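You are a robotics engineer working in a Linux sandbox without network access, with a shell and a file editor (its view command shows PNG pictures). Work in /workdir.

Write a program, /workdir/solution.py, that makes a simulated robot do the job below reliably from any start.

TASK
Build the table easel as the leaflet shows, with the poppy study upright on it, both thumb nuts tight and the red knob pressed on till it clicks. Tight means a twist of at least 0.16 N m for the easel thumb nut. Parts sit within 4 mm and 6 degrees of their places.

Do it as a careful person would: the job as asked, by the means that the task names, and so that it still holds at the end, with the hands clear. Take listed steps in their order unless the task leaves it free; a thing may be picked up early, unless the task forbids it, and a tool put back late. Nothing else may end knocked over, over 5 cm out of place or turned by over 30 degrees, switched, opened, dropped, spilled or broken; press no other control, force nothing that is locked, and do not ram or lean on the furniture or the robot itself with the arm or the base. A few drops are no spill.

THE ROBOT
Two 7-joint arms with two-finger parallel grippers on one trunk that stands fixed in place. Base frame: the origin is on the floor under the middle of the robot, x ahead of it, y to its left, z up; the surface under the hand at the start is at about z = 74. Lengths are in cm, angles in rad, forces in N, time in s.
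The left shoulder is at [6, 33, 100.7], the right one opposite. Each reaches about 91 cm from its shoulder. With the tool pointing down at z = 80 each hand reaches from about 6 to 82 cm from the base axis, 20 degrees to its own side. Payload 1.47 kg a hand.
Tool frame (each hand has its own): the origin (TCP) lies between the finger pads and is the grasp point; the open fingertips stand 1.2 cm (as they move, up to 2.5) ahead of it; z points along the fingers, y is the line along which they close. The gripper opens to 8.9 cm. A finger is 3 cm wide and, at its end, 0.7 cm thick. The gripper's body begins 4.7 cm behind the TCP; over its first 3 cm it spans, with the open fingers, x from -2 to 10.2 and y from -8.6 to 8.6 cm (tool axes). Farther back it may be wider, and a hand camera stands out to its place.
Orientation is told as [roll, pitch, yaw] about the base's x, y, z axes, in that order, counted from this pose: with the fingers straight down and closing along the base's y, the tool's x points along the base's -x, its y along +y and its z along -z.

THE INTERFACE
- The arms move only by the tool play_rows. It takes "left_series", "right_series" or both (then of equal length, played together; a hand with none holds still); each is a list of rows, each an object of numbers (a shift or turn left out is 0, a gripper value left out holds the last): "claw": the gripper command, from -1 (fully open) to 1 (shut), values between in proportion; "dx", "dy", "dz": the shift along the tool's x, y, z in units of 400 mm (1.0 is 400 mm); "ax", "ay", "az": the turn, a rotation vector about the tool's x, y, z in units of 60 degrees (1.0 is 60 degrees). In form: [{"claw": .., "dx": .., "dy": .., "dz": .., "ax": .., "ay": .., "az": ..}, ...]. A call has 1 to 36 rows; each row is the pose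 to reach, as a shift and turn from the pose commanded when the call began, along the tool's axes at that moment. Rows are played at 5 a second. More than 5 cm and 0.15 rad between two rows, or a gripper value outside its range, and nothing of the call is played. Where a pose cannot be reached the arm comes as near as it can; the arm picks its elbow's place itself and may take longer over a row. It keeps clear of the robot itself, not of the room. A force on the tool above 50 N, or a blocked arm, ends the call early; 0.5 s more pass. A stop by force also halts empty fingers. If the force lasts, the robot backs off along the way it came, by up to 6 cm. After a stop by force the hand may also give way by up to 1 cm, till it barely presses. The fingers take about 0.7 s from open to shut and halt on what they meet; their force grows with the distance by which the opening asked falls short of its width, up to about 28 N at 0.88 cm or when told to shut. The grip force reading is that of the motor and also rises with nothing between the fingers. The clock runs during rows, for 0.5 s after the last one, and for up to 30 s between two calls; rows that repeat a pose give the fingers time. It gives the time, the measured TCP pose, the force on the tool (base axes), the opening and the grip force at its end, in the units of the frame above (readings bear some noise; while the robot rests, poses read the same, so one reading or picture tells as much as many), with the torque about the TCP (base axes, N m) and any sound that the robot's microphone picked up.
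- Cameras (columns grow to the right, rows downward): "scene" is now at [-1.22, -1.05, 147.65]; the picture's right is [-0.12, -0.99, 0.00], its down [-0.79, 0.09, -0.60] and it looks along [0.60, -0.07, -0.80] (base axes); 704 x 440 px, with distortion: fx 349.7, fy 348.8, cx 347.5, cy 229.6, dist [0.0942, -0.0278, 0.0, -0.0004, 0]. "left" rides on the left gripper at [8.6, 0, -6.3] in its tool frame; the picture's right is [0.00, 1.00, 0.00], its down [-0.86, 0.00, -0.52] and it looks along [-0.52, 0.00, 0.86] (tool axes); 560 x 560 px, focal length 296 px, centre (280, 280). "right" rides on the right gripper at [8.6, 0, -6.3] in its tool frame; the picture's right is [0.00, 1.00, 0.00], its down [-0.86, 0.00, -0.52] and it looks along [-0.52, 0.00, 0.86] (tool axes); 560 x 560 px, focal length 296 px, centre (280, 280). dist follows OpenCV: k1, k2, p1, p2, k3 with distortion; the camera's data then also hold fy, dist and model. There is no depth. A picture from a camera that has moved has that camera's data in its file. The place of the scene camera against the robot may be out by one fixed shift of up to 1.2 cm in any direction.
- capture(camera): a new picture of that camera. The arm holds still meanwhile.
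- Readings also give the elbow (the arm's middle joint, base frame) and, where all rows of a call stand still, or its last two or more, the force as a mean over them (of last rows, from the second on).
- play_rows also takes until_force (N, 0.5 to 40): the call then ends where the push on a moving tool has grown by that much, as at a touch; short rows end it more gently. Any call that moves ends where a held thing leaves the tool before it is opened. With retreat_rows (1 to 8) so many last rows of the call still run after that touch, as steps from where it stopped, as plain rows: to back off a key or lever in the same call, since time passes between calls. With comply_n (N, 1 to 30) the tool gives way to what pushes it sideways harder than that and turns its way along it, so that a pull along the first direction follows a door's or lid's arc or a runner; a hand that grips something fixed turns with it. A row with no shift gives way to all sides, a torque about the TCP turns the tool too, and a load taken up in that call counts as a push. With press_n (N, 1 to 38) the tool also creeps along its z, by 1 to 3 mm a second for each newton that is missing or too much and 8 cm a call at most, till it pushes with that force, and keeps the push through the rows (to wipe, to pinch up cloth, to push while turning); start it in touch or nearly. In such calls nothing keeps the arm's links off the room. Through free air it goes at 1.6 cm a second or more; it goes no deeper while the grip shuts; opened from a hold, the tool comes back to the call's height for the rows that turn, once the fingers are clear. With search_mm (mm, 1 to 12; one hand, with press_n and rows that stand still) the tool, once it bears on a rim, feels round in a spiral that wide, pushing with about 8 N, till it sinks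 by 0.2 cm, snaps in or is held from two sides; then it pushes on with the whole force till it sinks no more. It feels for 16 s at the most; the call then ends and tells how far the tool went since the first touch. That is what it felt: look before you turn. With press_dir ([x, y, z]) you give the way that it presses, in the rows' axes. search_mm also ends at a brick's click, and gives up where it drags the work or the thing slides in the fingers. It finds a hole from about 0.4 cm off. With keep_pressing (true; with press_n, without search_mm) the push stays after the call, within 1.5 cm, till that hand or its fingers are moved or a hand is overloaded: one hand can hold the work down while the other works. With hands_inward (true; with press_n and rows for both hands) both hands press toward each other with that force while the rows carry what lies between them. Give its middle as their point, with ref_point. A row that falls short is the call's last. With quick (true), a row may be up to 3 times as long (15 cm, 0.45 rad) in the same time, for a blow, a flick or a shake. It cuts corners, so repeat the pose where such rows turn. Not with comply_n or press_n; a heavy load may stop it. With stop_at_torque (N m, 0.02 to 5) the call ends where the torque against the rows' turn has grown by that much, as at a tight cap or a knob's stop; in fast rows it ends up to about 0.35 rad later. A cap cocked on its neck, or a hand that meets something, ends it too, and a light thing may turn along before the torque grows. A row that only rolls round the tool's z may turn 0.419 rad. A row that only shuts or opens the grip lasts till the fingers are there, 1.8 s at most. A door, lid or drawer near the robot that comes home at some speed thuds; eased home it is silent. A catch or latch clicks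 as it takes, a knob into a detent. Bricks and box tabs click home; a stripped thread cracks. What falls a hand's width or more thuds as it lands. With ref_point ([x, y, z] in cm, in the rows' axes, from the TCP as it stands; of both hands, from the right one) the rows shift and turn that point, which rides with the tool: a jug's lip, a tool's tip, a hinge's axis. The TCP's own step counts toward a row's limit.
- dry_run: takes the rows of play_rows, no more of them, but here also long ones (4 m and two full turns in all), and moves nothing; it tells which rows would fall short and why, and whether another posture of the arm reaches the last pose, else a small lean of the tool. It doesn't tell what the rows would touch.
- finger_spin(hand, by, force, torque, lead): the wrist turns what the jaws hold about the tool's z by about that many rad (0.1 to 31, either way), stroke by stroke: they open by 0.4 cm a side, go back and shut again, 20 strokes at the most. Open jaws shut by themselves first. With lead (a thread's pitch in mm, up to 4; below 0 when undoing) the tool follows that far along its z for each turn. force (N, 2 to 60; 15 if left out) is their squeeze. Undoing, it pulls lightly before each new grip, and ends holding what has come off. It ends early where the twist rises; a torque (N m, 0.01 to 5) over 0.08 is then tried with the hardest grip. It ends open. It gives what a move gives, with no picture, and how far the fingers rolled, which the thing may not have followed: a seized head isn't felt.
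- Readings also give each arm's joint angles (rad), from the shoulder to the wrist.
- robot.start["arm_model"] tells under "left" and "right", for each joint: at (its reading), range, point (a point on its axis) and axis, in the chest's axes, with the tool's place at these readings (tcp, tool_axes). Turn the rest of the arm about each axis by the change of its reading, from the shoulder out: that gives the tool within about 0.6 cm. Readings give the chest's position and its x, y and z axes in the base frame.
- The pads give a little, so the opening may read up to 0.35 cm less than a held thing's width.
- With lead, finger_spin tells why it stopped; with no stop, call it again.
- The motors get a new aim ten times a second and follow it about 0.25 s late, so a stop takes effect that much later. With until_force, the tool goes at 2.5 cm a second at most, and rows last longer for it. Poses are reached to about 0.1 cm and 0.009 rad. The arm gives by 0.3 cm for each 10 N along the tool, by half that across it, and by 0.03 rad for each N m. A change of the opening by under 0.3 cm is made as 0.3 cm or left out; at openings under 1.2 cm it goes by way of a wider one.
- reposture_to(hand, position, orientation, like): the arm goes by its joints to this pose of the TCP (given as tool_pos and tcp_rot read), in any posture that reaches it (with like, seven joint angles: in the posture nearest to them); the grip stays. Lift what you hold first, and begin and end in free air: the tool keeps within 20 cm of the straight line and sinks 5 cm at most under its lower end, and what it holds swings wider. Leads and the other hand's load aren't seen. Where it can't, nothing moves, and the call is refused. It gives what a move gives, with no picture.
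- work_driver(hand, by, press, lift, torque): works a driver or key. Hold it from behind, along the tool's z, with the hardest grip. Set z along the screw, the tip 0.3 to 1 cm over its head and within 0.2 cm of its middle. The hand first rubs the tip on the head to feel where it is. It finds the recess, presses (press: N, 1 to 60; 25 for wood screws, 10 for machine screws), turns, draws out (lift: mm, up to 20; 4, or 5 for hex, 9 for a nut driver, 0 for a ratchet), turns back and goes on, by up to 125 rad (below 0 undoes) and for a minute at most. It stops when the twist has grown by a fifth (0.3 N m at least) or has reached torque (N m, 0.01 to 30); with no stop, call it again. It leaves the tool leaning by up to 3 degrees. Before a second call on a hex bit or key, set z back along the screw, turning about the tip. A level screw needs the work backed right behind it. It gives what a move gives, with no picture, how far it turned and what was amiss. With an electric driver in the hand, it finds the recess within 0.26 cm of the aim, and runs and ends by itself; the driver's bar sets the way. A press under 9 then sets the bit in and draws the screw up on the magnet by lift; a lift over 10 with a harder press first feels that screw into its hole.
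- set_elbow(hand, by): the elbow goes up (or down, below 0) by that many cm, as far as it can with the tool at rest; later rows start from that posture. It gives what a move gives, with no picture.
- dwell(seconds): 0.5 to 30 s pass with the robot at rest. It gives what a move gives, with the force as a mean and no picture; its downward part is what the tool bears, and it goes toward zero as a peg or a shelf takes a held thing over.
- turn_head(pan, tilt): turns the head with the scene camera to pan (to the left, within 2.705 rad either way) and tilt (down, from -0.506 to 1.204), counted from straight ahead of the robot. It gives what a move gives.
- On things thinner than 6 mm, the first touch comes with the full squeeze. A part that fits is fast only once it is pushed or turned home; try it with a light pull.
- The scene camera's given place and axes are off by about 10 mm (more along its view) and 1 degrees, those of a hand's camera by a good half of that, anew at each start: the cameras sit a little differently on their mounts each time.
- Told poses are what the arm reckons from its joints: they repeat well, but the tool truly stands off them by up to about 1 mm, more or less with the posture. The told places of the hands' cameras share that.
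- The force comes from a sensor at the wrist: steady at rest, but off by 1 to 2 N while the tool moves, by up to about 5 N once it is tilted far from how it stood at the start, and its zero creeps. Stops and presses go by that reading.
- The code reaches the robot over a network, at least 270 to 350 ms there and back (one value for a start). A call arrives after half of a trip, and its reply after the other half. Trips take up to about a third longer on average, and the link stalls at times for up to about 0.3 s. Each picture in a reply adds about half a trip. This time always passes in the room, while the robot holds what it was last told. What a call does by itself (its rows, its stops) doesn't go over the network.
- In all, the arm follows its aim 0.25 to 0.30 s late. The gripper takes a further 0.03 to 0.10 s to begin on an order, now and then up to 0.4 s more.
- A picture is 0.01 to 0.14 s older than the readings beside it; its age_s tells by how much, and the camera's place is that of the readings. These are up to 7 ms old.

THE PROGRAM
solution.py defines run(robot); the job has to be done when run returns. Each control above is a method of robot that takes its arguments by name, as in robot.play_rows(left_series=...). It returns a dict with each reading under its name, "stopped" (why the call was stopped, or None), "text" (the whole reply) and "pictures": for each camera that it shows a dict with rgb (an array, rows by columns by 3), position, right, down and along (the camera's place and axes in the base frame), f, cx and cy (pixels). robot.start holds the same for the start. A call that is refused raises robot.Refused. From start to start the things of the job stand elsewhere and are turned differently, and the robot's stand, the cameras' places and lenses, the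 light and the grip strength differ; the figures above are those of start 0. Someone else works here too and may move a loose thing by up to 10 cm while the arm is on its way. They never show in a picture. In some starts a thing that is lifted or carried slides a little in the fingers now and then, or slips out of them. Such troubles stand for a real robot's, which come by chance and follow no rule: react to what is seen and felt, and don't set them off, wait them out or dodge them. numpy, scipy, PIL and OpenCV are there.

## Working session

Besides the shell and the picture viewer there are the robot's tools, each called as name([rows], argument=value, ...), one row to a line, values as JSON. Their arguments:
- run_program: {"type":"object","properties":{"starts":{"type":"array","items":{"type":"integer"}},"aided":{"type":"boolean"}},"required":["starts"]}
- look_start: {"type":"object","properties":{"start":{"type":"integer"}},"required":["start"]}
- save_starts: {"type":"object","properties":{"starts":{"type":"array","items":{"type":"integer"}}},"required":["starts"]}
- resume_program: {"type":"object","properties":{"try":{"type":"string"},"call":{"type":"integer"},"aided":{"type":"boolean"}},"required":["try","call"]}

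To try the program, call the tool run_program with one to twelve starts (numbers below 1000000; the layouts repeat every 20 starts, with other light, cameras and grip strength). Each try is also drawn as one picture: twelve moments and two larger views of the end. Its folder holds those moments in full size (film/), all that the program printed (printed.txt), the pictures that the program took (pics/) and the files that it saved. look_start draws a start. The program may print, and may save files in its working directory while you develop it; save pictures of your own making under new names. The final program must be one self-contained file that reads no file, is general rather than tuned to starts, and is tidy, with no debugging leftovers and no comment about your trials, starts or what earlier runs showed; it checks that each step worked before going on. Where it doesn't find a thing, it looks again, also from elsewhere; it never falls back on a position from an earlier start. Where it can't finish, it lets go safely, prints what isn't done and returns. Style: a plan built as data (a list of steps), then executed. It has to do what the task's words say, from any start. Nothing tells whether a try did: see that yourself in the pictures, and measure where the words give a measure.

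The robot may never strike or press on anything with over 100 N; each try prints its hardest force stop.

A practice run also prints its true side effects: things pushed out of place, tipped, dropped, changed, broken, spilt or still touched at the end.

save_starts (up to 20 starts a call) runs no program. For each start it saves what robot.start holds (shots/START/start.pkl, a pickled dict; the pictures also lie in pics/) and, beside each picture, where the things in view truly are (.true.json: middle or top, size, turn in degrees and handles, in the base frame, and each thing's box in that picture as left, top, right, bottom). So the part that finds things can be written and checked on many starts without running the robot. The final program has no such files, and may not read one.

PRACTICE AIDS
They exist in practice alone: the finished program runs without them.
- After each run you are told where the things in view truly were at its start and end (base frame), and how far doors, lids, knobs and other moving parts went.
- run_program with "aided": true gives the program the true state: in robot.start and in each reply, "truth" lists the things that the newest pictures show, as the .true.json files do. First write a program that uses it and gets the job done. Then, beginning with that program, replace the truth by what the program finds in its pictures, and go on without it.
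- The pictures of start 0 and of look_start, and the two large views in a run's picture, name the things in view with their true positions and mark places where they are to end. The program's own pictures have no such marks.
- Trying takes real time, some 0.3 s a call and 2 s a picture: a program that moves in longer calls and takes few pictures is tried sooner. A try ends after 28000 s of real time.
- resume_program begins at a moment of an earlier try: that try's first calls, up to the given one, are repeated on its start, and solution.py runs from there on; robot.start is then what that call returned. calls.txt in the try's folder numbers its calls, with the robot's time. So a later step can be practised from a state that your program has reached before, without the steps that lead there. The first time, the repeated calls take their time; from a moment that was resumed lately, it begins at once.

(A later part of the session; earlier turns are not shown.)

```bash
cd /workdir; cat src/e_arm.py src/h_motion.py
```

```text
# ---------------------------------------------------------------------------- the arms

class Trouble(Exception):
    """A step did not go as planned."""


class NoWay(Trouble):
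    """No move could be planned."""


class Impasse(Exception):
    """A step went wrong in such a way that another attempt could do harm."""


class Linkage:
    """The kinematics of one arm, for many postures at once."""
    WRISTS = ((0.0, 1.3), (1.5, 1.0), (-1.5, 1.0), (0.0, -0.7))
    NATURAL = np.array([0.0, 0.0, 0.5, 0.0, 0.12, 0.0, 0.0])
    MARGIN = np.array([0.4, 0.4, 0.4, 0.7, 0.4, 0.4, 0.4])
    LEVER = 25.0

    def __init__(self, start, side):
        model = start["arm_model"][side]
        chest = pose(start["chest position"], Rotation.from_matrix(
            np.transpose(start["chest axes"])).as_matrix())
        self.zero = np.array(model["at"], float)
        self.points = moved(chest, model["point"])
        self.axes = unit(model["axis"]) @ chest[:3, :3].T
        self.tool = chest @ pose(model["tcp"], Rotation.from_matrix(
            np.transpose(model["tool_axes"])).as_matrix())
        self.shoulder = self.points[0]
        self.low, self.high = np.transpose(model["range"]) + [[0.1], [-0.1]]
        self.low[3], self.high[3] = 0.45, 3.0
        self.screws = np.zeros((7, 4, 4))
        self.screws[:, :3, :3] = np.cross(np.eye(3), self.axes[:, None])
        self.screws[:, :3, 3] = np.cross(self.points, self.axes)

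    def forward(self, q):
        """Tool poses, and each joint's point and axis."""
        angle = (q - self.zero)[..., None, None]
        steps = (np.eye(4) + np.sin(angle) * self.screws
                 + (1 - np.cos(angle)) * (self.screws @ self.screws))
        for k in range(1, 7):
            steps[:, k] = steps[:, k - 1] @ steps[:, k]
        turned = steps[..., :3, :3]
        return (steps[:, 6] @ self.tool, (turned @ self.points[..., None])[..., 0]
                + steps[..., :3, 3], (turned @ self.axes[..., None])[..., 0])

    def strain(self, q):
        """How awkward the postures are, and the slope of that."""
        over = np.maximum(q - self.high + self.MARGIN, 0) + np.minimum(q - self.low - 0.4, 0)
        flat = np.maximum(0.45 - abs(q[:, 5]), 0)
        slope = 2 * self.NATURAL * q + 8 * over
        slope[:, 5] -= 8 * flat * np.sign(q[:, 5])
        return (self.NATURAL * q ** 2 + 4 * over ** 2).sum(1) + 4 * flat ** 2, slope

    def follow(self, q, goals, rounds=8, relax=0.0):
        """Postures near q that reach the goals, and whether they do."""
        for k in range(rounds + 1):
            T, points, axes = self.forward(q)
            error = np.hstack([(goals[:, :3, 3] - T[:, :3, 3]) / self.LEVER, Rotation.from_matrix(
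                goals[:, :3, :3] @ T[:, :3, :3].transpose(0, 2, 1)).as_rotvec()])
            if k == rounds:
                return q, np.linalg.norm(error, axis=1) < 0.004
            J = np.concatenate([np.cross(axes, T[:, None, :3, 3] - points) / self.LEVER, axes], 2)
            drift = -relax * self.strain(q)[1] * (k < rounds - 4)
            error -= (drift[:, None] @ J)[:, 0]
            step = drift + (J @ np.linalg.solve(J.transpose(0, 2, 1) @ J + 5e-4 * np.eye(6),
                                                error[..., None]))[..., 0]
            q = q + step / np.maximum(abs(step).max(1, keepdims=True) / 0.45, 1)
            if relax and k < rounds // 3:
                q[:, 6] = wrapped(q[:, 6])
                q[:, :6] = np.clip(q[:, :6], self.low[:6], self.high[:6])
            else:
                q = np.clip(q, self.low, self.high)

    def solve(self, goals):
        """Easy postures for the goals: the goals' indices and the postures."""
        wrist = goals[:, :3, 3] - 22 * goals[:, :3, 2] - self.shoulder
        index = np.repeat(np.flatnonzero(np.linalg.norm(wrist, axis=1) < 74), len(self.WRISTS))
        q = np.tile([0, 0.1, 0, 1.5, 0, 0, 0], (len(index), 1))
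        if not len(index):
            return index, q
        q[:, 0] = np.arctan2(wrist[index, 1], wrist[index, 0]) * np.sign(self.axes[0, 2])
        q[:, 4:6] = np.tile(self.WRISTS, (len(index) // len(self.WRISTS), 1))
        T, _, axes = self.forward(q)
        now, wanted = T[:, :3, 0], goals[index, :3, 0]
        q[:, 6] = np.arctan2((np.cross(now, wanted) * axes[:, 6]).sum(1), (now * wanted).sum(1))
        q, reached = self.follow(q, goals[index], 30, relax=0.15)
        return index[reached], q[reached]

    def gaps(self, q, obstacles, enough=3.0):
        """The least gap between the links and the obstacles in each posture."""
        return self.links(q).clearance(obstacles, enough).reshape(-1, 4).min(1)

    def links(self, q):
        """Four boxes for each posture: upper arm, two parts of the forearm, wrist."""
        T, p, axes = self.forward(q)
        back = T[:, :3, 2]
        elbow_end = p[:, 3] + 0.45 * (p[:, 4] - p[:, 3])
        a = np.stack([p[:, 1], p[:, 3], elbow_end, p[:, 5]], 1)
        b = np.stack([p[:, 3], elbow_end, p[:, 5], T[:, :3, 3] - 24.7 * back], 1)
        along = unit(b - a)
        across = unit(np.cross(axes[:, [3, 3, 3, 5]], along))
        half = np.zeros(a.shape) + [[6.5, 8.5, 6.0], [6.0, 8.5, 5.0], [5.0, 5.5, 3.5], [4.6, 6.0, 4.2]]
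        half[..., 2] += np.linalg.norm(b - a, axis=2) / 2
        return Boxes((a + b) / 2, np.stack([across, np.cross(along, across), along], 3), half)


class Arm:
    """One arm with its gripper and camera."""

    def __init__(self, robot, side):
        self.robot, self.side = robot, side
        self.linkage = Linkage(robot.start, side)
        self.load, self.grip = None, None
        self.engaged = False    # whether it has brought its load to the easel and must stay there
        self.read(robot.start)
        self.aim = self.tool
        told = robot.start["pictures"][side]
        axes = Rotation.from_matrix(np.transpose([told[key] for key in ("right", "down", "along")]))
        self.mount = Guess(inv(self.tool) @ pose(told["position"], axes.as_matrix()),
                           cm=(0.45, 0.45, 0.9), rad=0.01)

    def read(self, reply):
        self.reply = reply
        value = {key.removeprefix(self.side + "_"): v for key, v in reply.items()}
        self.tool = pose(value["tool_pos"],
                         Rotation.from_euler("xyz", value["tcp_rot"]).as_matrix() @ DOWN)
        self.chain = [self.tool]
        self.joints = np.array(value["joint angles"], float)
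        self.opening = float(value["opening"])
        self.force = np.array(value["contact_force"], float)

    def command(self, name, **arguments):
        """Makes a call; tells whether it was taken."""
        try:
            self.read(getattr(self.robot, name)(**arguments))
        except self.robot.Refused as refusal:
            LOG("refused", name, refusal)
            return False
        LOG("  ", self.side, name, self.reply["stopped"], "force", self.force, "opening", self.opening)
        if self.load and "left the tool" in (self.reply["stopped"] or ""):
            self.aim = self.tool
            raise Trouble(f"the {self.load.kind.name} slipped out of the fingers")
        return True

    def play(self, poses, opening=None, **options):
        """Plays the poses as rows; tells whether the last one was reached."""
        for first in range(0, len(poses), 36):
            rows = []
            for T in poses[first:first + 36]:
                twist = to_twist(inv(self.aim) @ T) / np.repeat([40, PI / 3], 3)
                rows.append(dict(zip(("dx", "dy", "dz", "ax", "ay", "az"), map(float, twist))))
                if opening is not None:
                    rows[-1]["claw"] = float(np.clip(1 - 2 * opening / WIDE_OPEN, -1, 1))
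            if not self.command("play_rows", **{f"{self.side}_series": rows}, **options):
                raise Trouble(f"a move of the {self.side} arm was refused")
            distance, angle = gap(T, self.tool)
            self.aim = self.tool if self.reply["stopped"] or distance > 0.17 or angle > 0.015 else T
            if self.reply["stopped"] or distance > 0.6 or angle > 0.04:
                return False
        return True

    def path(self, *goals, step=3.5, start=None):
        poses = [self.aim if start is None else start]
        for goal in goals:
            distance, angle = gap(poses[-1], goal)
            n = int(max(distance / step, angle / 0.11)) + 1
            poses += between(poses[-1], goal, np.arange(1, n + 1) / n)
        return poses[1:]

    def move(self, *goals, step=3.5, opening=None, **options):
        return self.play(self.path(*goals, step=step), opening, **options)

    def press(self, way, force, **options):
        """Lets the tool creep along a way till it presses with a force."""
        self.play([self.aim], press_n=force, press_dir=(way @ self.aim[:3, :3]).tolist(), **options)
        self.aim = self.tool

    def set_fingers(self, opening):
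        if abs(opening - self.opening) > 0.25:
            self.play([self.aim], opening)

    def swing(self, q, goal=None):
        """Goes straight by the joints to a posture. A swing that is refused is made in two
        halves, or as rows if it is short."""
        tools = self.linkage.forward(np.linspace(self.joints, q, 9))[0]
        goal = tools[-1] if goal is None else goal
        angles = Rotation.from_matrix(goal[:3, :3] @ DOWN).as_euler("xyz")
        if self.command("reposture_to", hand=self.side, position=goal[:3, 3].tolist(),
                        orientation=angles.tolist(), like=q.tolist()):
            self.aim = goal
        elif abs(q - self.joints).max() > 0.45:
            self.swing((self.joints + q) / 2)
            self.swing(q, goal)
        else:
            self.move(*tools[2:-1:2], goal)
        if self.reply["stopped"] or gap(goal, self.tool)[0] > 1.0:
            self.aim = self.tool
            raise Trouble(f"the {self.side} arm was stopped on its way")

    def holds(self):
        """Whether the fingers are still as far apart as their load is wide."""
        return self.opening > self.grip.width - 0.5

    def hand(self, opening=None):
        """The gripper and what it holds, in the tool frame."""
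        boxes = hand_boxes(self.opening if opening is None else opening)
        if self.load:
            boxes += self.load.shape.hull.at(self.load.local)
        return boxes

    def boxes(self):
        return self.linkage.links(self.joints[None]) + self.hand().at(self.tool)

    def capture(self, other):
        """A picture. The other arm may stand in it."""
        picture = self.robot.capture(camera=self.side)["pictures"][self.side]
        self.chain = [self.tool, Guess(SAME, *DRIFT)]
        robot = hand_boxes(self.opening)[:-3].grown(0.1).at(self.tool)
        robot += other.linkage.links(other.joints[None])
        robot += hand_boxes(other.opening).grown(0.15).at(other.tool)
        return View(picture, self.chain + [self.mount], robot)


# ---------------------------------------------------------------------------- planning moves

@dataclass(eq=False)
class Stance:
    """How an arm meets a part: the tool's pose there, and its pose and posture on the approach."""
    arm: Arm
    grip: Grip
    T: np.ndarray
    hover: np.ndarray
    q: np.ndarray
    cost: float
    tag: int = 0

    def sweep(self):
        """The room that the arm takes from the approach to the part."""
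        linkage, way = self.arm.linkage, self.hover[:3, 3] - self.T[:3, 3]
        q = np.vstack([self.q, linkage.follow(self.q[None], self.T[None])[0]])
        hand = hand_boxes(self.grip.width + 2 * self.grip.play)
        return linkage.links(q) + hand.at(along(self.T, way, np.linspace(0, 1, 4)))


def seconds(q, other):
    """About how long an arm takes between two postures."""
    return abs(q - other).max(-1) / 0.75


class Mover:
    """Plans and makes the arms' moves through free air."""

    def __init__(self, robot, scene):
        self.scene = scene
        self.arms = [Arm(robot, "left"), Arm(robot, "right")]
        self.trunk = Boxes.of(((-12, -50, 60), (15, 50, 76)), ((-10, -9, 60), (6, 9, 160)), *(
            arm.linkage.shoulder + [(-8, -8, -27), (8, 8, 8)] for arm in self.arms))
        self.random = np.random.default_rng(1)

    def other(self, arm):
        return self.arms[arm is self.arms[0]]

    def obstacles(self, arm):
        return self.scene.room() + self.scene.boxes([arm.load])

    def postures(self, arm, tools, obstacles, way=None):
        """The easiest clear posture for each tool pose, and its cost: infinite if there is none.
        With a way, the posture is that for the pose shifted by it, and must lead back."""
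        best, costs = np.zeros((len(tools), 7)), np.full(len(tools), np.inf)
        if not len(tools):
            return best, costs
        linkage = arm.linkage
        index, q = linkage.solve(tools)
        cost = np.zeros(len(index))
        for share in (0, 0.5, 1) if len(index) and way is not None else [0] * bool(len(index)):
            if share:
                q, reached = linkage.follow(q, along(tools[index], way, [share])[:, 0], 5)
                cost[~reached] = np.inf
            room = linkage.gaps(q, obstacles)
            cost += np.where(room > 1, 0.05 * (3 - room), np.inf)
            cost += linkage.strain(q)[0] / (1 if way is None else 3)
        cost += 0.08 * seconds(q, arm.joints)
        for k in np.argsort(-cost):
            best[index[k]], costs[index[k]] = q[k], cost[k]
        return best, costs

    def stances(self, wishes, parts, way, things):
        """Stances for the wishes (arm, grip) on a part at any of its poses, coming from way and
        clear of the things' boxes. Each is tagged with the index of its pose."""
        room = self.scene.room() + self.trunk
        shares = np.linspace(0, 1, int(np.linalg.norm(way) / 2.5) + 2)
        clear = {}
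        for grip in {grip: None for _, grip in wishes}:
            hand = hand_boxes(grip.width + 2 * grip.play) + hand_boxes(grip.width)[:4]
            tools = np.reshape(parts, (-1, 4, 4)) @ grip.T
            tags = np.flatnonzero((tools[:, 2, 2] < 0.05) & (hand.gaps(tools, room, 0.2) > 0.05))
            gaps = hand.gaps(along(tools[tags], way, shares), things, 1.3).reshape(-1, len(shares))
            clear[grip] = [(tag, tools[tag], grip.cost + 1.5 * max(0.7 - gap.min(), 0))
                           for tag, gap in zip(tags, gaps) if gap.min() > 0.08 and gap[-1] > 0.6]
        found = []
        for arm in self.arms:
            options = [(grip, *entry) for who, grip in wishes if who is arm for entry in clear[grip]]
            q, costs = self.postures(arm, np.array([o[2] for o in options]),
                                     self.scene.room() + things, way)
            found += [Stance(arm, grip, T, pose(way) @ T, q[k], cost + costs[k], tag)
                      for k, (grip, tag, T, cost) in enumerate(options) if costs[k] < np.inf]
        return sorted(found, key=lambda stance: stance.cost)

    def gaps(self, arm, q, obstacles):
        """Tool poses for the postures, and the least gap between arm and obstacles in each."""
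        tools = arm.linkage.forward(q)[0]
        return tools, np.minimum(arm.hand().gaps(tools, obstacles + self.trunk, 3.5),
                                 arm.linkage.gaps(q, obstacles, 3.5))

    def passable(self, arm, a, b, obstacles):
        """Whether the joints can go straight from one posture to another. The gap to the
        obstacles may be small near the ends and must be wide between them."""
        tools, gaps = self.gaps(arm, np.linspace(a, b, int(abs(b - a).max() / 0.05) + 3), obstacles)
        gone = np.r_[0, np.cumsum(np.linalg.norm(np.diff(tools[:, :3, 3], axis=0), axis=1))]
        needed = np.minimum(gaps[0] + 0.15 * gone, gaps[-1] + 0.15 * (gone[-1] - gone))
        return (gaps > np.minimum(needed - np.clip(needed / 2, 0.05, 0.4), 3.2)).all()

    def raised(self, arm, q):
        """The posture, and the same with the hand higher up or drawn in."""
        T = arm.linkage.forward(q[None])[0][0]
        inward = unit((arm.linkage.shoulder - T[:3, 3]) * (1, 1, 0))
        ways = [7 * Z, 15 * Z + 4 * inward, 24 * Z + 12 * inward, 4 * Z - 12 * T[:3, 2],
                8 * Z + 12 * inward, -5 * T[:3, 2]]
        goals = np.array([pose(way) @ T for way in ways])
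        others, reached = arm.linkage.follow(np.tile(q, (len(goals), 1)), goals, 10)
        return np.vstack([q, others[reached]])

    def route(self, arm, q, obstacles):
        """The quickest clear list of postures that leads to q, or None."""
        linkage, random, n = arm.linkage, self.random, 90
        starts, ends = self.raised(arm, arm.joints), self.raised(arm, q)
        share = np.clip(random.uniform(-0.2, 1.2, (n, 1)) + random.normal(0, 0.3, (n, 7)), 0, 1)
        mixed = (1 - share) * random.choice(starts, n) + share * random.choice(ends, n)
        mixed[:, 1] -= random.uniform(0, 0.7, n)
        mixed[:, 0] += random.normal(0, 0.2, n)
        nodes = np.vstack([starts[1:], ends[1:], np.clip(mixed, linkage.low, linkage.high)])
        nodes = np.vstack([arm.joints, q, nodes[self.gaps(arm, nodes, obstacles)[1] > 2.5]])
        costs = 1.2 + seconds(nodes[:, None], nodes) + 0.05 * abs(nodes[:, None] - nodes).sum(2)
        passable = functools.cache(lambda a, b: self.passable(arm, nodes[a], nodes[b], obstacles))
        for _ in range(400):
            lengths, onward = dijkstra(costs, indices=1, return_predecessors=True)
            if lengths[0] == np.inf:
                break
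            route = [0]
            while route[-1] != 1:
                route.append(onward[route[-1]])
            closed = next((leg for leg in zip(route, route[1:]) if not passable(*leg)), None)
            if closed is None:
                return nodes[route[1:]]
            costs[closed] = costs[closed[::-1]] = np.inf
        return None

    def go(self, arm, goal, q):
        """Swings the arm to a pose and posture; tells whether there was a clear way."""
        route = self.route(arm, q, self.obstacles(arm) + self.other(arm).boxes())
        for stop in [] if route is None else route:
            arm.swing(stop, goal if np.array_equal(stop, q) else None)
        return route is not None

    def travel(self, arm, goal, q, needed=None, opening=WIDE_OPEN):
        """Takes the tool to the goal in posture q. The other arm makes way unless it is engaged;
        needed is further room that it must not take up. An empty hand travels wide open, or with
        the given opening where it would not fit otherwise."""
        other = self.other(arm)
        self.withdraw(arm)
        if not arm.load and hand_boxes(WIDE_OPEN).at(goal).touch(self.obstacles(arm), 1.2):
            arm.set_fingers(min(opening, arm.opening))
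        else:
            self.spread(arm)
        needed = arm.linkage.links(q[None]) + arm.hand().at(goal) + (needed or Boxes())
        if (needed.touch(other.boxes(), 2.5) and not other.engaged) or not self.go(arm, goal, q):
            if not other.engaged:
                self.retire(other)
            if not self.go(arm, goal, q):
                raise NoWay(f"there is no clear way for the {arm.side} arm")
        self.spread(arm)

    def attempt_travel(self, arm, goal, q):
        """Travels if there is a way, and tells whether there was."""
        try:
            self.travel(arm, goal, q)
            return True
        except NoWay as trouble:
            LOG("no way:", trouble)
            return False

    def spread(self, arm):
        """Opens an empty hand wide, out of its camera's way, where there is room."""
        obstacles = self.obstacles(arm) + self.other(arm).boxes()
        if not arm.load and not hand_boxes(WIDE_OPEN).at(arm.tool).touch(obstacles, 0.8):
            arm.set_fingers(WIDE_OPEN)

    def retire(self, arm, first_try=True):
        """Takes an arm out of the way, to its own side; the other goes first if it bars the way."""
        self.withdraw(arm)
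        spot = pose((32, np.sign(arm.linkage.shoulder[1]) * 44, 108), DOWN)
        if np.linalg.norm(spot[:3, 3] - arm.tool[:3, 3]) < 3:
            return
        tools = np.array([spot @ turn(Z, k * PI / 6) for k in range(12)])
        q, costs = self.postures(arm, tools, self.obstacles(arm) + self.other(arm).boxes())
        best = np.argmin(costs + 0.3 * seconds(q, arm.joints))
        if costs[best] < np.inf and self.go(arm, tools[best], q[best]):
            return
        if not first_try or self.other(arm).engaged:
            raise NoWay(f"the {arm.side} arm cannot make way")
        self.retire(self.other(arm), False)
        self.withdraw(arm, 2.5)
        self.retire(arm, False)

    def withdraw(self, arm, wanted=0.5):
        """Backs the hand out in a straight line, if it stands close to anything."""
        obstacles = self.obstacles(arm) + self.other(arm).boxes()
        now = arm.hand().at(arm.tool).clearance(obstacles).min()
        if now >= wanted:
            return
        back, inward = -arm.tool[:3, 2], unit((arm.linkage.shoulder - arm.tool[:3, 3]) * (1, 1, 0))
        lengths, options = np.arange(1.0, 21.0), []
        for rank, way in enumerate(unit([back, Z, back + Z, back + 0.5 * inward, Z + inward, inward])):
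            tools = along(arm.tool, way, lengths)
            q, reached = arm.linkage.follow(np.tile(arm.joints, (len(tools), 1)), tools, 8)
            gaps, links = arm.hand().gaps(tools, obstacles), arm.linkage.gaps(q, obstacles)
            worst = np.minimum.accumulate(np.where(reached, np.minimum(gaps, links), -9))
            merit = np.minimum(gaps, 2.2) + 8 * np.minimum(worst - min(now, 0.25), 0)
            options += zip(merit - 0.03 * lengths - 0.1 * rank, tools)
        arm.move(max(options, key=lambda option: option[0])[1], step=2.5)

    def crossed(self, arm, q, taken):
        """For each posture, whether the taken room lies between it and the arm's own side."""
        outward = -np.sign(arm.linkage.shoulder[1] * arm.linkage.axes[0, 2])
        swung = (q[:, None] - np.outer([0.15, 0.3, 0.5], [outward, 0.3, 0, 0, 0, 0, 0])).reshape(-1, 7)
        return self.gaps(arm, swung, taken)[1].reshape(-1, 3).min(1) < 2.5

    def viewpoint(self, arm, point, taken, flaw, reach=(15, 25), heights=(0.25, 1.15)):
        """A tool pose and posture from which the arm's camera sees a point, with the arm clear of
        the taken room. flaw(tool) rates what the picture would lack."""
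        n, random = 800, self.random
        bearing, height = random.uniform(-PI, PI, n), random.uniform(*heights, n)
        out = np.column_stack([np.cos(bearing) * np.cos(height), np.sin(bearing) * np.cos(height),
                               np.sin(height)])
        sight = unit(random.normal(size=(n, 3)) * 0.12 - out)
        right = unit(np.cross(random.normal(size=(n, 3)) * 0.8 - Z, sight))
        cameras = np.tile(SAME, (n, 1, 1))
        cameras[:, :3] = np.stack([right, np.cross(sight, right), sight,
                                   point + out * random.uniform(*reach, (n, 1))], 2)
        tools = np.vstack([[arm.tool], cameras @ inv(CAMERA)])
        obstacles = self.obstacles(arm) + taken
        clear = (arm.hand().gaps(tools, obstacles + self.trunk, 2.5) > 2.2) & (tools[:, 2, 2] < 0.1)
        here = clear[0] and not arm.linkage.links(arm.joints[None]).touch(obstacles, 1.5)
        tools = tools[1:][clear[1:]][:250]
        q, costs = self.postures(arm, tools, obstacles + taken.grown(1.5))
        costs += 0.3 + 0.05 * seconds(q, arm.joints) + 3 * self.crossed(arm, q, taken)
        options = [(costs[k] + flaw(tools[k]), tools[k], q[k])
                   for k in np.argsort(costs)[:30] if costs[k] < np.inf]
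        options += [(flaw(arm.tool), arm.tool, None)] * bool(here)
        LOG("viewpoints", len(tools), len(options), np.sort([o[0] for o in options])[:3])
        return [option[1:] for option in sorted(options, key=lambda option: option[0])]

    def take_viewpoint(self, arm, *arguments, **options):
        """Goes to the best viewpoint that there is a way to; tells whether there was any."""
        return any(q is None or self.attempt_travel(arm, tool, q)
                   for tool, q in self.viewpoint(arm, *arguments, **options)[:6])
```

```bash
cd /workdir; cat src/f_parts.py
```

```text
# ---------------------------------------------------------------------------- the parts

def base_shape():
    arc = [(11.5, 7.55), (11.37, 7.87), (11.05, 8.0)]
    half = arc + [(-x, y) for x, y in arc[::-1]]
    shape = Shape().prism(half + [(-x, -y) for x, y in half], "z", 0, 2.8, ends=(False, True))
    for x in (-7.5, 7.5):
        shape.window(x, 2, 2.8, 0.84, 0.84).window(x, 5.05, 2.8, 0.54, 1.84)
    shape.ring((-7, -5, 2.8), Z, 2.27, hole=True).ring((7, -5, 2.8), Z, 1.87, hole=True)
    return shape.window(0, 2, 2.8, 1.04, 0.54).solid((-11.5, -8, 0), (11.5, 8, 2.8))


def upright_shape():
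    shape = Shape().block((-0.8, -0.8, 0), (0.8, 0.8, 17.3)).rod(0.27, 17.3, 19.7, ends=(False, True))
    for side in (-Y, Y):
        shape.ring(0.8 * side + 5.6 * Z, side, 0.44, hole=True).mark("dark", side, 0.8 * side + 5.6 * Z)
    for side in (-X, X, -Y, Y):
        shape.mark("white", side, 18.2 * Z, 18.7 * Z, 19.2 * Z)
    return shape


def mast_shape():
    shape = Shape().block((-1, -0.5, 0), (1, 0.5, 23.6)).rod(0.3, 23.6, 24.4, ends=(False, True))
    for side in (-Y, Y):
        shape.mark("beech", side, 0.2 * side + 24.05 * Z)
    return shape


def study_shape():
    shape = Shape().block((-6.2, -0.25, 0), (6.2, 0.25, 13.8))
    return shape.mark("poppy", -Y, (-2, -0.25, 10), (-1, -0.25, 9), (2.5, -0.25, 7))


def brace_shape():
    outline = [(-1.55, 0), (2, 0), (2, 2.4), (-1, 4.8), (-2, 4.8), (-2, 2.05), (-1.55, 2.05)]
    shape = Shape().prism(outline, "x", -0.5, 0.5)
    shape.solid((-0.5, -1.55, 0), (0.5, 2, 2.4)).solid((-0.5, -2, 2.05), (0.5, -1, 4.8))
    slope = Boxes.of(((-0.5, 0, -1.8), (0.5, 3.84, 0))).at(shift(0, -1, 4.8) @ turn(X, -0.6747))
    shape.hull += slope
    shape.core += slope.grown(-0.04)
    return shape


def ledge_shape():
    outline = [(-2.55, 0), (2.55, 0), (2.55, 1.4), (-0.75, 1.4), (-0.75, 2.2), (-1.25, 2.2),
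               (-1.25, 1.4), (-2.05, 1.4), (-2.05, 2.2), (-2.55, 2.2)]
    shape = Shape().prism(outline, "x", -10, 10)
    shape.slab((-10, -2.55, 0), (10, 2.55, 1.4),
               (-7.5, 0.95, 0.88, 0.88), (0, 0.95, 1.09, 0.59), (7.5, 0.95, 0.88, 0.88))
    return shape.solid((-10, -2.55, 1.3), (10, -2.05, 2.2)).solid((-10, -1.25, 1.3), (10, -0.75, 2.2))


def rail_shape():
    shape = Shape().prism([(-1.2, 0), (1.2, 0), (1.2, 1.2), (-1.2, 1.2)], "x", -9.2, 9.2)
    for x, (z, face) in itertools.product((-7.5, 7.5), ((0, -Z), (1.2, Z))):
        shape.ring((x, 0, z), face, 0.38, hole=True)
    return shape.slab((-9.2, -1.2, 0), (9.2, 1.2, 1.2), (0, 0, 1.09, 0.59))


def clamp_shape():
    outline = [(-1.85, 0), (-1.3, 0), (-1.3, 0.6), (1.15, 0.6), (1.15, 0), (1.85, 0), (1.85, 1.8),
               (-1.85, 1.8)]
    shape = Shape().prism(outline, "x", -2.6, 2.6)
    shape.slab((-2.6, -1.85, 0.6), (2.6, 1.85, 1.8), (0, 0.5, 1.06, 0.56))
    shape.solid((-2.6, -1.85, 0), (2.6, -1.3, 0.7)).solid((-2.6, 1.15, 0), (2.6, 1.85, 0.7))
    return shape.mark("dark", Z, (0, 0.6, 1.8)).mark("beech", Z, (0, -0.6, 1.8))


def disc_shape(radius, height, bore):
    shape = Shape().rod(radius, 0, height)
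    for side, level in ((-Z, 0 * Z), (Z, height * Z)):
        shape.ring(level, side, bore, hole=True)
    return shape


def cup_shape(radius, height, inner):
    return Shape().rod(radius, 0, height).ring((0, 0, height), Z, inner, hole=True)


def knob_shape():
    profile = (0.89, 0), (0.89, 0.96), (1.03, 1.35), (1.09, 1.77), (0.49, 2.29)
    shape = Shape().ring(0 * Z, -Z, 0.89).ring(0 * Z, -Z, 0.32, hole=True)
    shape.ring(1.77 * Z, Z, 1.09, faces=((0.75, 0.66), (-0.14, 1)))
    shape.ring(2.29 * Z, Z, 0.49, faces=((1, 0), (0.75, 0.66)))
    for bottom, top in zip(profile, profile[1:]):
        shape.cone(bottom, top)
    return shape


def pin_shape():
    shape = Shape().rod(0.4, -2.52, 2.52, axis=Y)
    return shape.ring(2.6 * Y, Y, 0.32, hole=True).ring(-2.6 * Y, -Y, 0.32, hole=True)


def tray_shape():
    shape = Shape().block((-7.4, -3, 0), (7.4, 3, 0.6))
    for x in (-5.7, -1.9):
        shape.solid((x - 0.7, -0.55, 0.6), (x + 0.7, 2.3, 1.6))
    for x in (1.9, 5.7):
        shape.block((x - 0.5, -2, 0.6), (x + 0.5, 2, 1.5))
    return shape


def leaflet_shape():
    slope = shift(0, 0, 0.5) @ turn(X, -0.495)
    shape = Shape().line((-21, 0, 0.5), (21, 0, 0.5), -Y, -Y)
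    for x in (-21, 21):
        shape.line((x, 0, 0.5), moved(slope, (x, 0, 20)), Z - Y, Z - Y)
    shape.hull = Boxes.of(((-21.2, 0, 0), (21.2, 2, 31))).at(slope) + Boxes.of(((-21.2, 0, 0), (21.2, 15, 1)))
    shape.core = shape.hull.grown(-0.4)
    return shape


SPARE = 6    # grips that cost this much serve only to carry a part, not to build it in


@dataclass(eq=False)
class Grip:
    """The tool's pose in a part's frame, the part's width there, and how unwelcome the grip is."""
    T: np.ndarray
    width: float
    cost: float
    play: float = 0.7


def grips(points, pointing, cameras, width, leans, cost=0.0, play=0.7, corner=False):
    """Grips whose fingertips reach as deep as a point, with the camera on one of the given sides.

    leans maps each lean about the line of closing to its cost; below 0 the hand leans toward the
    camera. With corner, a leaning fingertip has its leading corner near the point.
    """
    found = []
    for point, camera, (lean, extra) in itertools.product(points, cameras, leans.items()):
        square = pose(point, np.column_stack([camera, np.cross(pointing, camera), pointing]))
        tip = shift(corner * 0.7 * np.sign(lean), 0, -TIP_CORNER * abs(np.sin(lean)))
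        T = square @ tip @ turn(Y, lean) @ shift(0, 0, -finger_reach(width))
        found.append(Grip(T, width, cost + extra, play))
    return found


def slanted(point, side, width):
    """Grips from between a side and the top, to set up a part that lies with that side up."""
    return (grips([point], -side, (Z,), width, {-0.6: SPARE})
            + grips([point], -side, (-Z,), width, {0.98: SPARE}))


@dataclass(eq=False)
class Kind:
    """A sort of thing: its look, its grips, the ways in which it can lie (the usual one first),
    and either the turns that change nothing about it or the axis about which it is round."""
    name: str
    shape: Shape
    colour: str
    grips: list = ()
    lies: tuple = (SAME,)
    turns: tuple = (SAME,)
    axis: np.ndarray = None

    def __post_init__(self):
        self.rests = []
        for T in self.lies:
            corners = self.shape.body.at(T).corners().reshape(-1, 3)
            middle = (corners.min(0) + corners.max(0)) / 2
            self.rests.append(shift(-middle[0], -middle[1], -corners[:, 2].min()) @ T)
        corners = self.shape.body.corners().reshape(-1, 3)
        self.middle, self.half = (corners.min(0) + corners.max(0)) / 2, np.ptp(corners, axis=0) / 2
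        self.swing = np.minimum(0.5 / np.sqrt((self.half ** 2).sum() - self.half ** 2), 0.25)
        if self.axis is not None:
            self.turns = [T @ turn(self.axis, k * PI / 8) for T in self.turns for k in range(16)]

    def like(self, A, B, cm, rad):
        """Whether two poses of this kind of thing are much the same."""
        agreement = np.einsum("ij,kij->k", A[:3, :3], B[:3, :3] @ np.array(self.turns)[:, :3, :3])
        return (np.linalg.norm(moved(A, self.middle) - moved(B, self.middle)) < cm
                and agreement.max() > 1 + 2 * np.cos(rad))

    def settled(self, T):
        """The axes of the pose, tipped into the nearest way of lying if that is near."""
        turns = np.array(self.turns)[:, :3, :3]
        ups = np.vstack([turns @ rest[2, :3] for rest in self.rests])
        up = ups[(ups @ T[2, :3]).argmax()]
        tilt = np.arccos(min(up @ T[2, :3], 1))
        if 0.08 < tilt < 0.6:
            return turn(unit(np.cross(T[:3, :3] @ up, Z)), tilt)[:3, :3] @ T[:3, :3]
        return None


HALF_TURN = (SAME, turn(Z, PI))
ON_BACK, ON_SIDE, OVER = turn(X, -PI / 2), turn(Y, PI / 2), turn(Y, PI)
FAR = {0.55: SPARE, 0.8: SPARE + 0.5, 1.0: SPARE + 1}    # leans that fetch a thing from far off
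LEANS = {0: 0, 0.3: 0.5, -0.3: 0.5}
CUPS = {0.35: 0, 0.6: 0.3, -0.35: 0.5, 0: 0.5, -0.6: 0.8, 0.85: 0.8, -0.85: 1.2}
POSTS = {-0.26: 0, -0.1: 0.6, -0.45: 1.0}

KINDS = {kind.name: kind for kind in (
    Kind("base", base_shape(), "beech", (
        grips([(-7, -7.3, 1.5)], -Z, (X, -X), 1.4, {0: 0, 0.25: 1}, play=1.1)
        + grips([(-10.05, -5, 1.5)], -Z, (Y, -Y), 2.9, {0: 0, 0.25: 1}, play=1.1)
        + grips([(9.77, 5.05, 1.5), (-9.77, 5.05, 1.5)], -Z, (Y, -Y), 3.46, {0: 1.5}, play=0.21))),
    Kind("leaflet", leaflet_shape(), "white"),
    Kind("tray", tray_shape(), "walnut"),
    Kind("stand", Shape().block((-6.9, -3, 0), (6.9, 3, 3.3)), "walnut"),
    Kind("study", study_shape(), "white",
         grips([(-3.5, 0, 12.1), (3.5, 0, 12.1)], -Z, (X, -X), 0.5, LEANS), (ON_BACK,)),
    Kind("ledge", ledge_shape(), "beech", (
        grips([(4.25, 0, 0.15)], -Z, (X,), 5.1, {0.2: 0})
        + grips([(-4.25, 0, 0.15)], -Z, (-X,), 5.1, {0.2: 0})
        + grips([(x, 0, 0.2) for x in (-4, 0, 4)], -Z, (X, -X), 5.1, LEANS, SPARE)
        + grips([(x, -1.65, 1.52) for x in (-4, 0, 4)], -Z, (X, -X), 1.8, {0: 3}, SPARE, 0.45)
        + grips([(x, 0, 0.9) for x in (-5, -2, 2, 5)], Z, (X, -X), 5.1, {0: 0}, SPARE)
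        + grips([(x, 0.4, 0.7) for x in (-4, 4)], -Y, (X, -X), 1.4, {0: 0}, SPARE)
        + grips([(x, -0.4, 1.1) for x in (-4, 4)], Y, (X, -X), 2.2, {0: 0}, SPARE)),
        (SAME, OVER @ turn(X, 0.238), ON_BACK, inv(ON_BACK))),
    Kind("rail", rail_shape(), "beech", (
        grips([(-3.75, 0, 0.2), (3.75, 0, 0.2)], -Z, (X,), 2.4, {0: 0, 0.25: 0.5, -0.25: 0.7})
        + grips([(-3.75, 0.8, 0.6), (3.75, 0.8, 0.6)], Y, (X,), 1.2, LEANS, SPARE)),
        (SAME, ON_BACK), HALF_TURN + tuple(shift(0, 0, 1.2) @ OVER @ T for T in HALF_TURN)),
    Kind("upright", upright_shape(), "beech", (
        grips([(0, 0.6, 9), (0, 0.6, 11)], Y, (Z,), 1.6, POSTS)
        + grips([(0.6, 0, 9)], X, (Z,), 1.6, POSTS, 1)
        + grips([(0, 0.6, z) for z in (4, 9, 14)], Y, (Z, -Z), 1.6, {0: 0, 0.5: 0.5}, SPARE)
        + grips([(0.6, 0, z) for z in (4, 9, 14)], X, (Z, -Z), 1.6, {0: 0, 0.5: 0.5}, SPARE)),
        (ON_BACK, ON_SIDE @ ON_BACK), HALF_TURN),
    Kind("mast", mast_shape(), "walnut", (
        grips([(0, 0.35, 11.5), (0, 0.35, 13.5)], Y, (Z,), 2.0, POSTS)
        + grips([(0, 0.35, z) for z in (7, 12, 17)], Y, (Z, -Z), 2.0, {0: 0, 0.4: 0.5}, SPARE)
        + grips([(0.7, 0, z) for z in (7, 17)], X, (Z, -Z), 1.0, {0: 0}, SPARE)),
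        (ON_BACK, ON_SIDE @ ON_BACK), HALF_TURN),
    Kind("clamp", clamp_shape(), "beech", (
        grips([(0, 0, 0.75)], -Z, (Y, -Y), 5.2, LEANS, 0.3)
        + grips([(0, 0, 0.2)], -Z, (X, -X), 3.7, {**LEANS, **FAR})
        + grips([(0, 0, 0.2)], -Z, (Y, -Y), 5.2, FAR)
        + grips([(0, 0, 1.55)], Z, (X, -X), 3.7, LEANS, SPARE)
        + grips([(0, 0, 1.55)], Z, (Y, -Y), 5.2, LEANS, SPARE)),
        (SAME, OVER, ON_BACK, inv(ON_BACK), ON_SIDE, inv(ON_SIDE))),
    Kind("brace", brace_shape(), "walnut", (
        grips([(0, -0.1, 2.3)], -Z, (Y,), 1.0, {-0.46: 0, -0.62: 0.4})
        + grips([(0, -0.1, 2.3)], -Z, (-Y,), 1.0, {0.46: 1.5, 0.7: 0.8})
        + grips([(0, 0, 1.5)], -Z, (Y, -Y), 1.0, {0: SPARE, **FAR})
        + slanted((-0.35, 0, 1.45), X, 4.0) + slanted((0.35, 0, 1.45), -X, 4.0)),
        (SAME, ON_SIDE, inv(ON_SIDE), ON_BACK)),
    Kind("pot", cup_shape(2.18, 5.0, 1.94), "clay", (
        grips([(0, 0, 2.3)], -Z, (X,), 4.4, CUPS) + grips([(0, 0, 2.0)], Z, (X,), 4.4, LEANS, SPARE)),
        (SAME, ON_BACK, OVER), axis=Z),
    Kind("beaker", cup_shape(1.77, 6.2, 1.53), "green", (
        grips([(0, 0, 2.6)], -Z, (X,), 3.6, CUPS) + grips([(0, 0, 2.2)], Z, (X,), 3.6, LEANS, SPARE)),
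        (SAME, ON_BACK, OVER), axis=Z),
    Kind("knob", knob_shape(), "red", (
        grips([(0, 0, 0.7)], -Z, (X,), 2.2, {0: 0}, corner=True)
        + grips([(0, 0, 0.3)], -Z, (X,), 2.2, FAR, corner=True) + slanted((-0.75, 0, 1.3), X, 2.2)),
        (SAME, turn(X, 0.11) @ ON_BACK), axis=Z),
    Kind("nut", disc_shape(1.16, 1.3, 0.3), "brass", (
        grips([(0, 0, 0.25)], -Z, (X,), 2.35, {0: 0, **FAR}, corner=True)
        + slanted((-1.0, 0, 1.2), X, 2.35)),
        (SAME, ON_BACK), (SAME, shift(0, 0, 1.3) @ OVER), Z),
    Kind("washer", disc_shape(1.0, 0.3, 0.34), "white", (
        grips([(0, 0, -0.2)], -Z, (X,), 2.0, {0: 0}, play=0.4)
        + grips([(0, 0, 0.07)], -Z, (X,), 2.0, {0: 3}, play=0.4)),
        turns=(SAME, shift(0, 0, 0.3) @ OVER), axis=Z),
    Kind("pin", pin_shape(), "brass", (
        grips([(0, -2.35, -1.25)], -Z, (-Y,), 0.8, {-0.44: 0}, play=0.5)
        + grips([(0, -2.6, -1.1)], -Z, (-Y,), 0.8, {-0.2: 0.6, 0: 1.2}, play=0.5)
        + grips([(0, -2.6, -0.32)], -Z, (Y, -Y), 0.8, {0: SPARE}, play=0.5)),
        turns=HALF_TURN, axis=Y))}
HOLDERS = dict(stand=[("study", shift(0, 0, 0.6))],
               tray=[("pin", shift(-5.7, 0, 2)), ("pin", shift(-1.9, 0, 2)),
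                     ("washer", shift(1.9, 0, 1.5)), ("washer", shift(5.7, 0, 1.5))])
```

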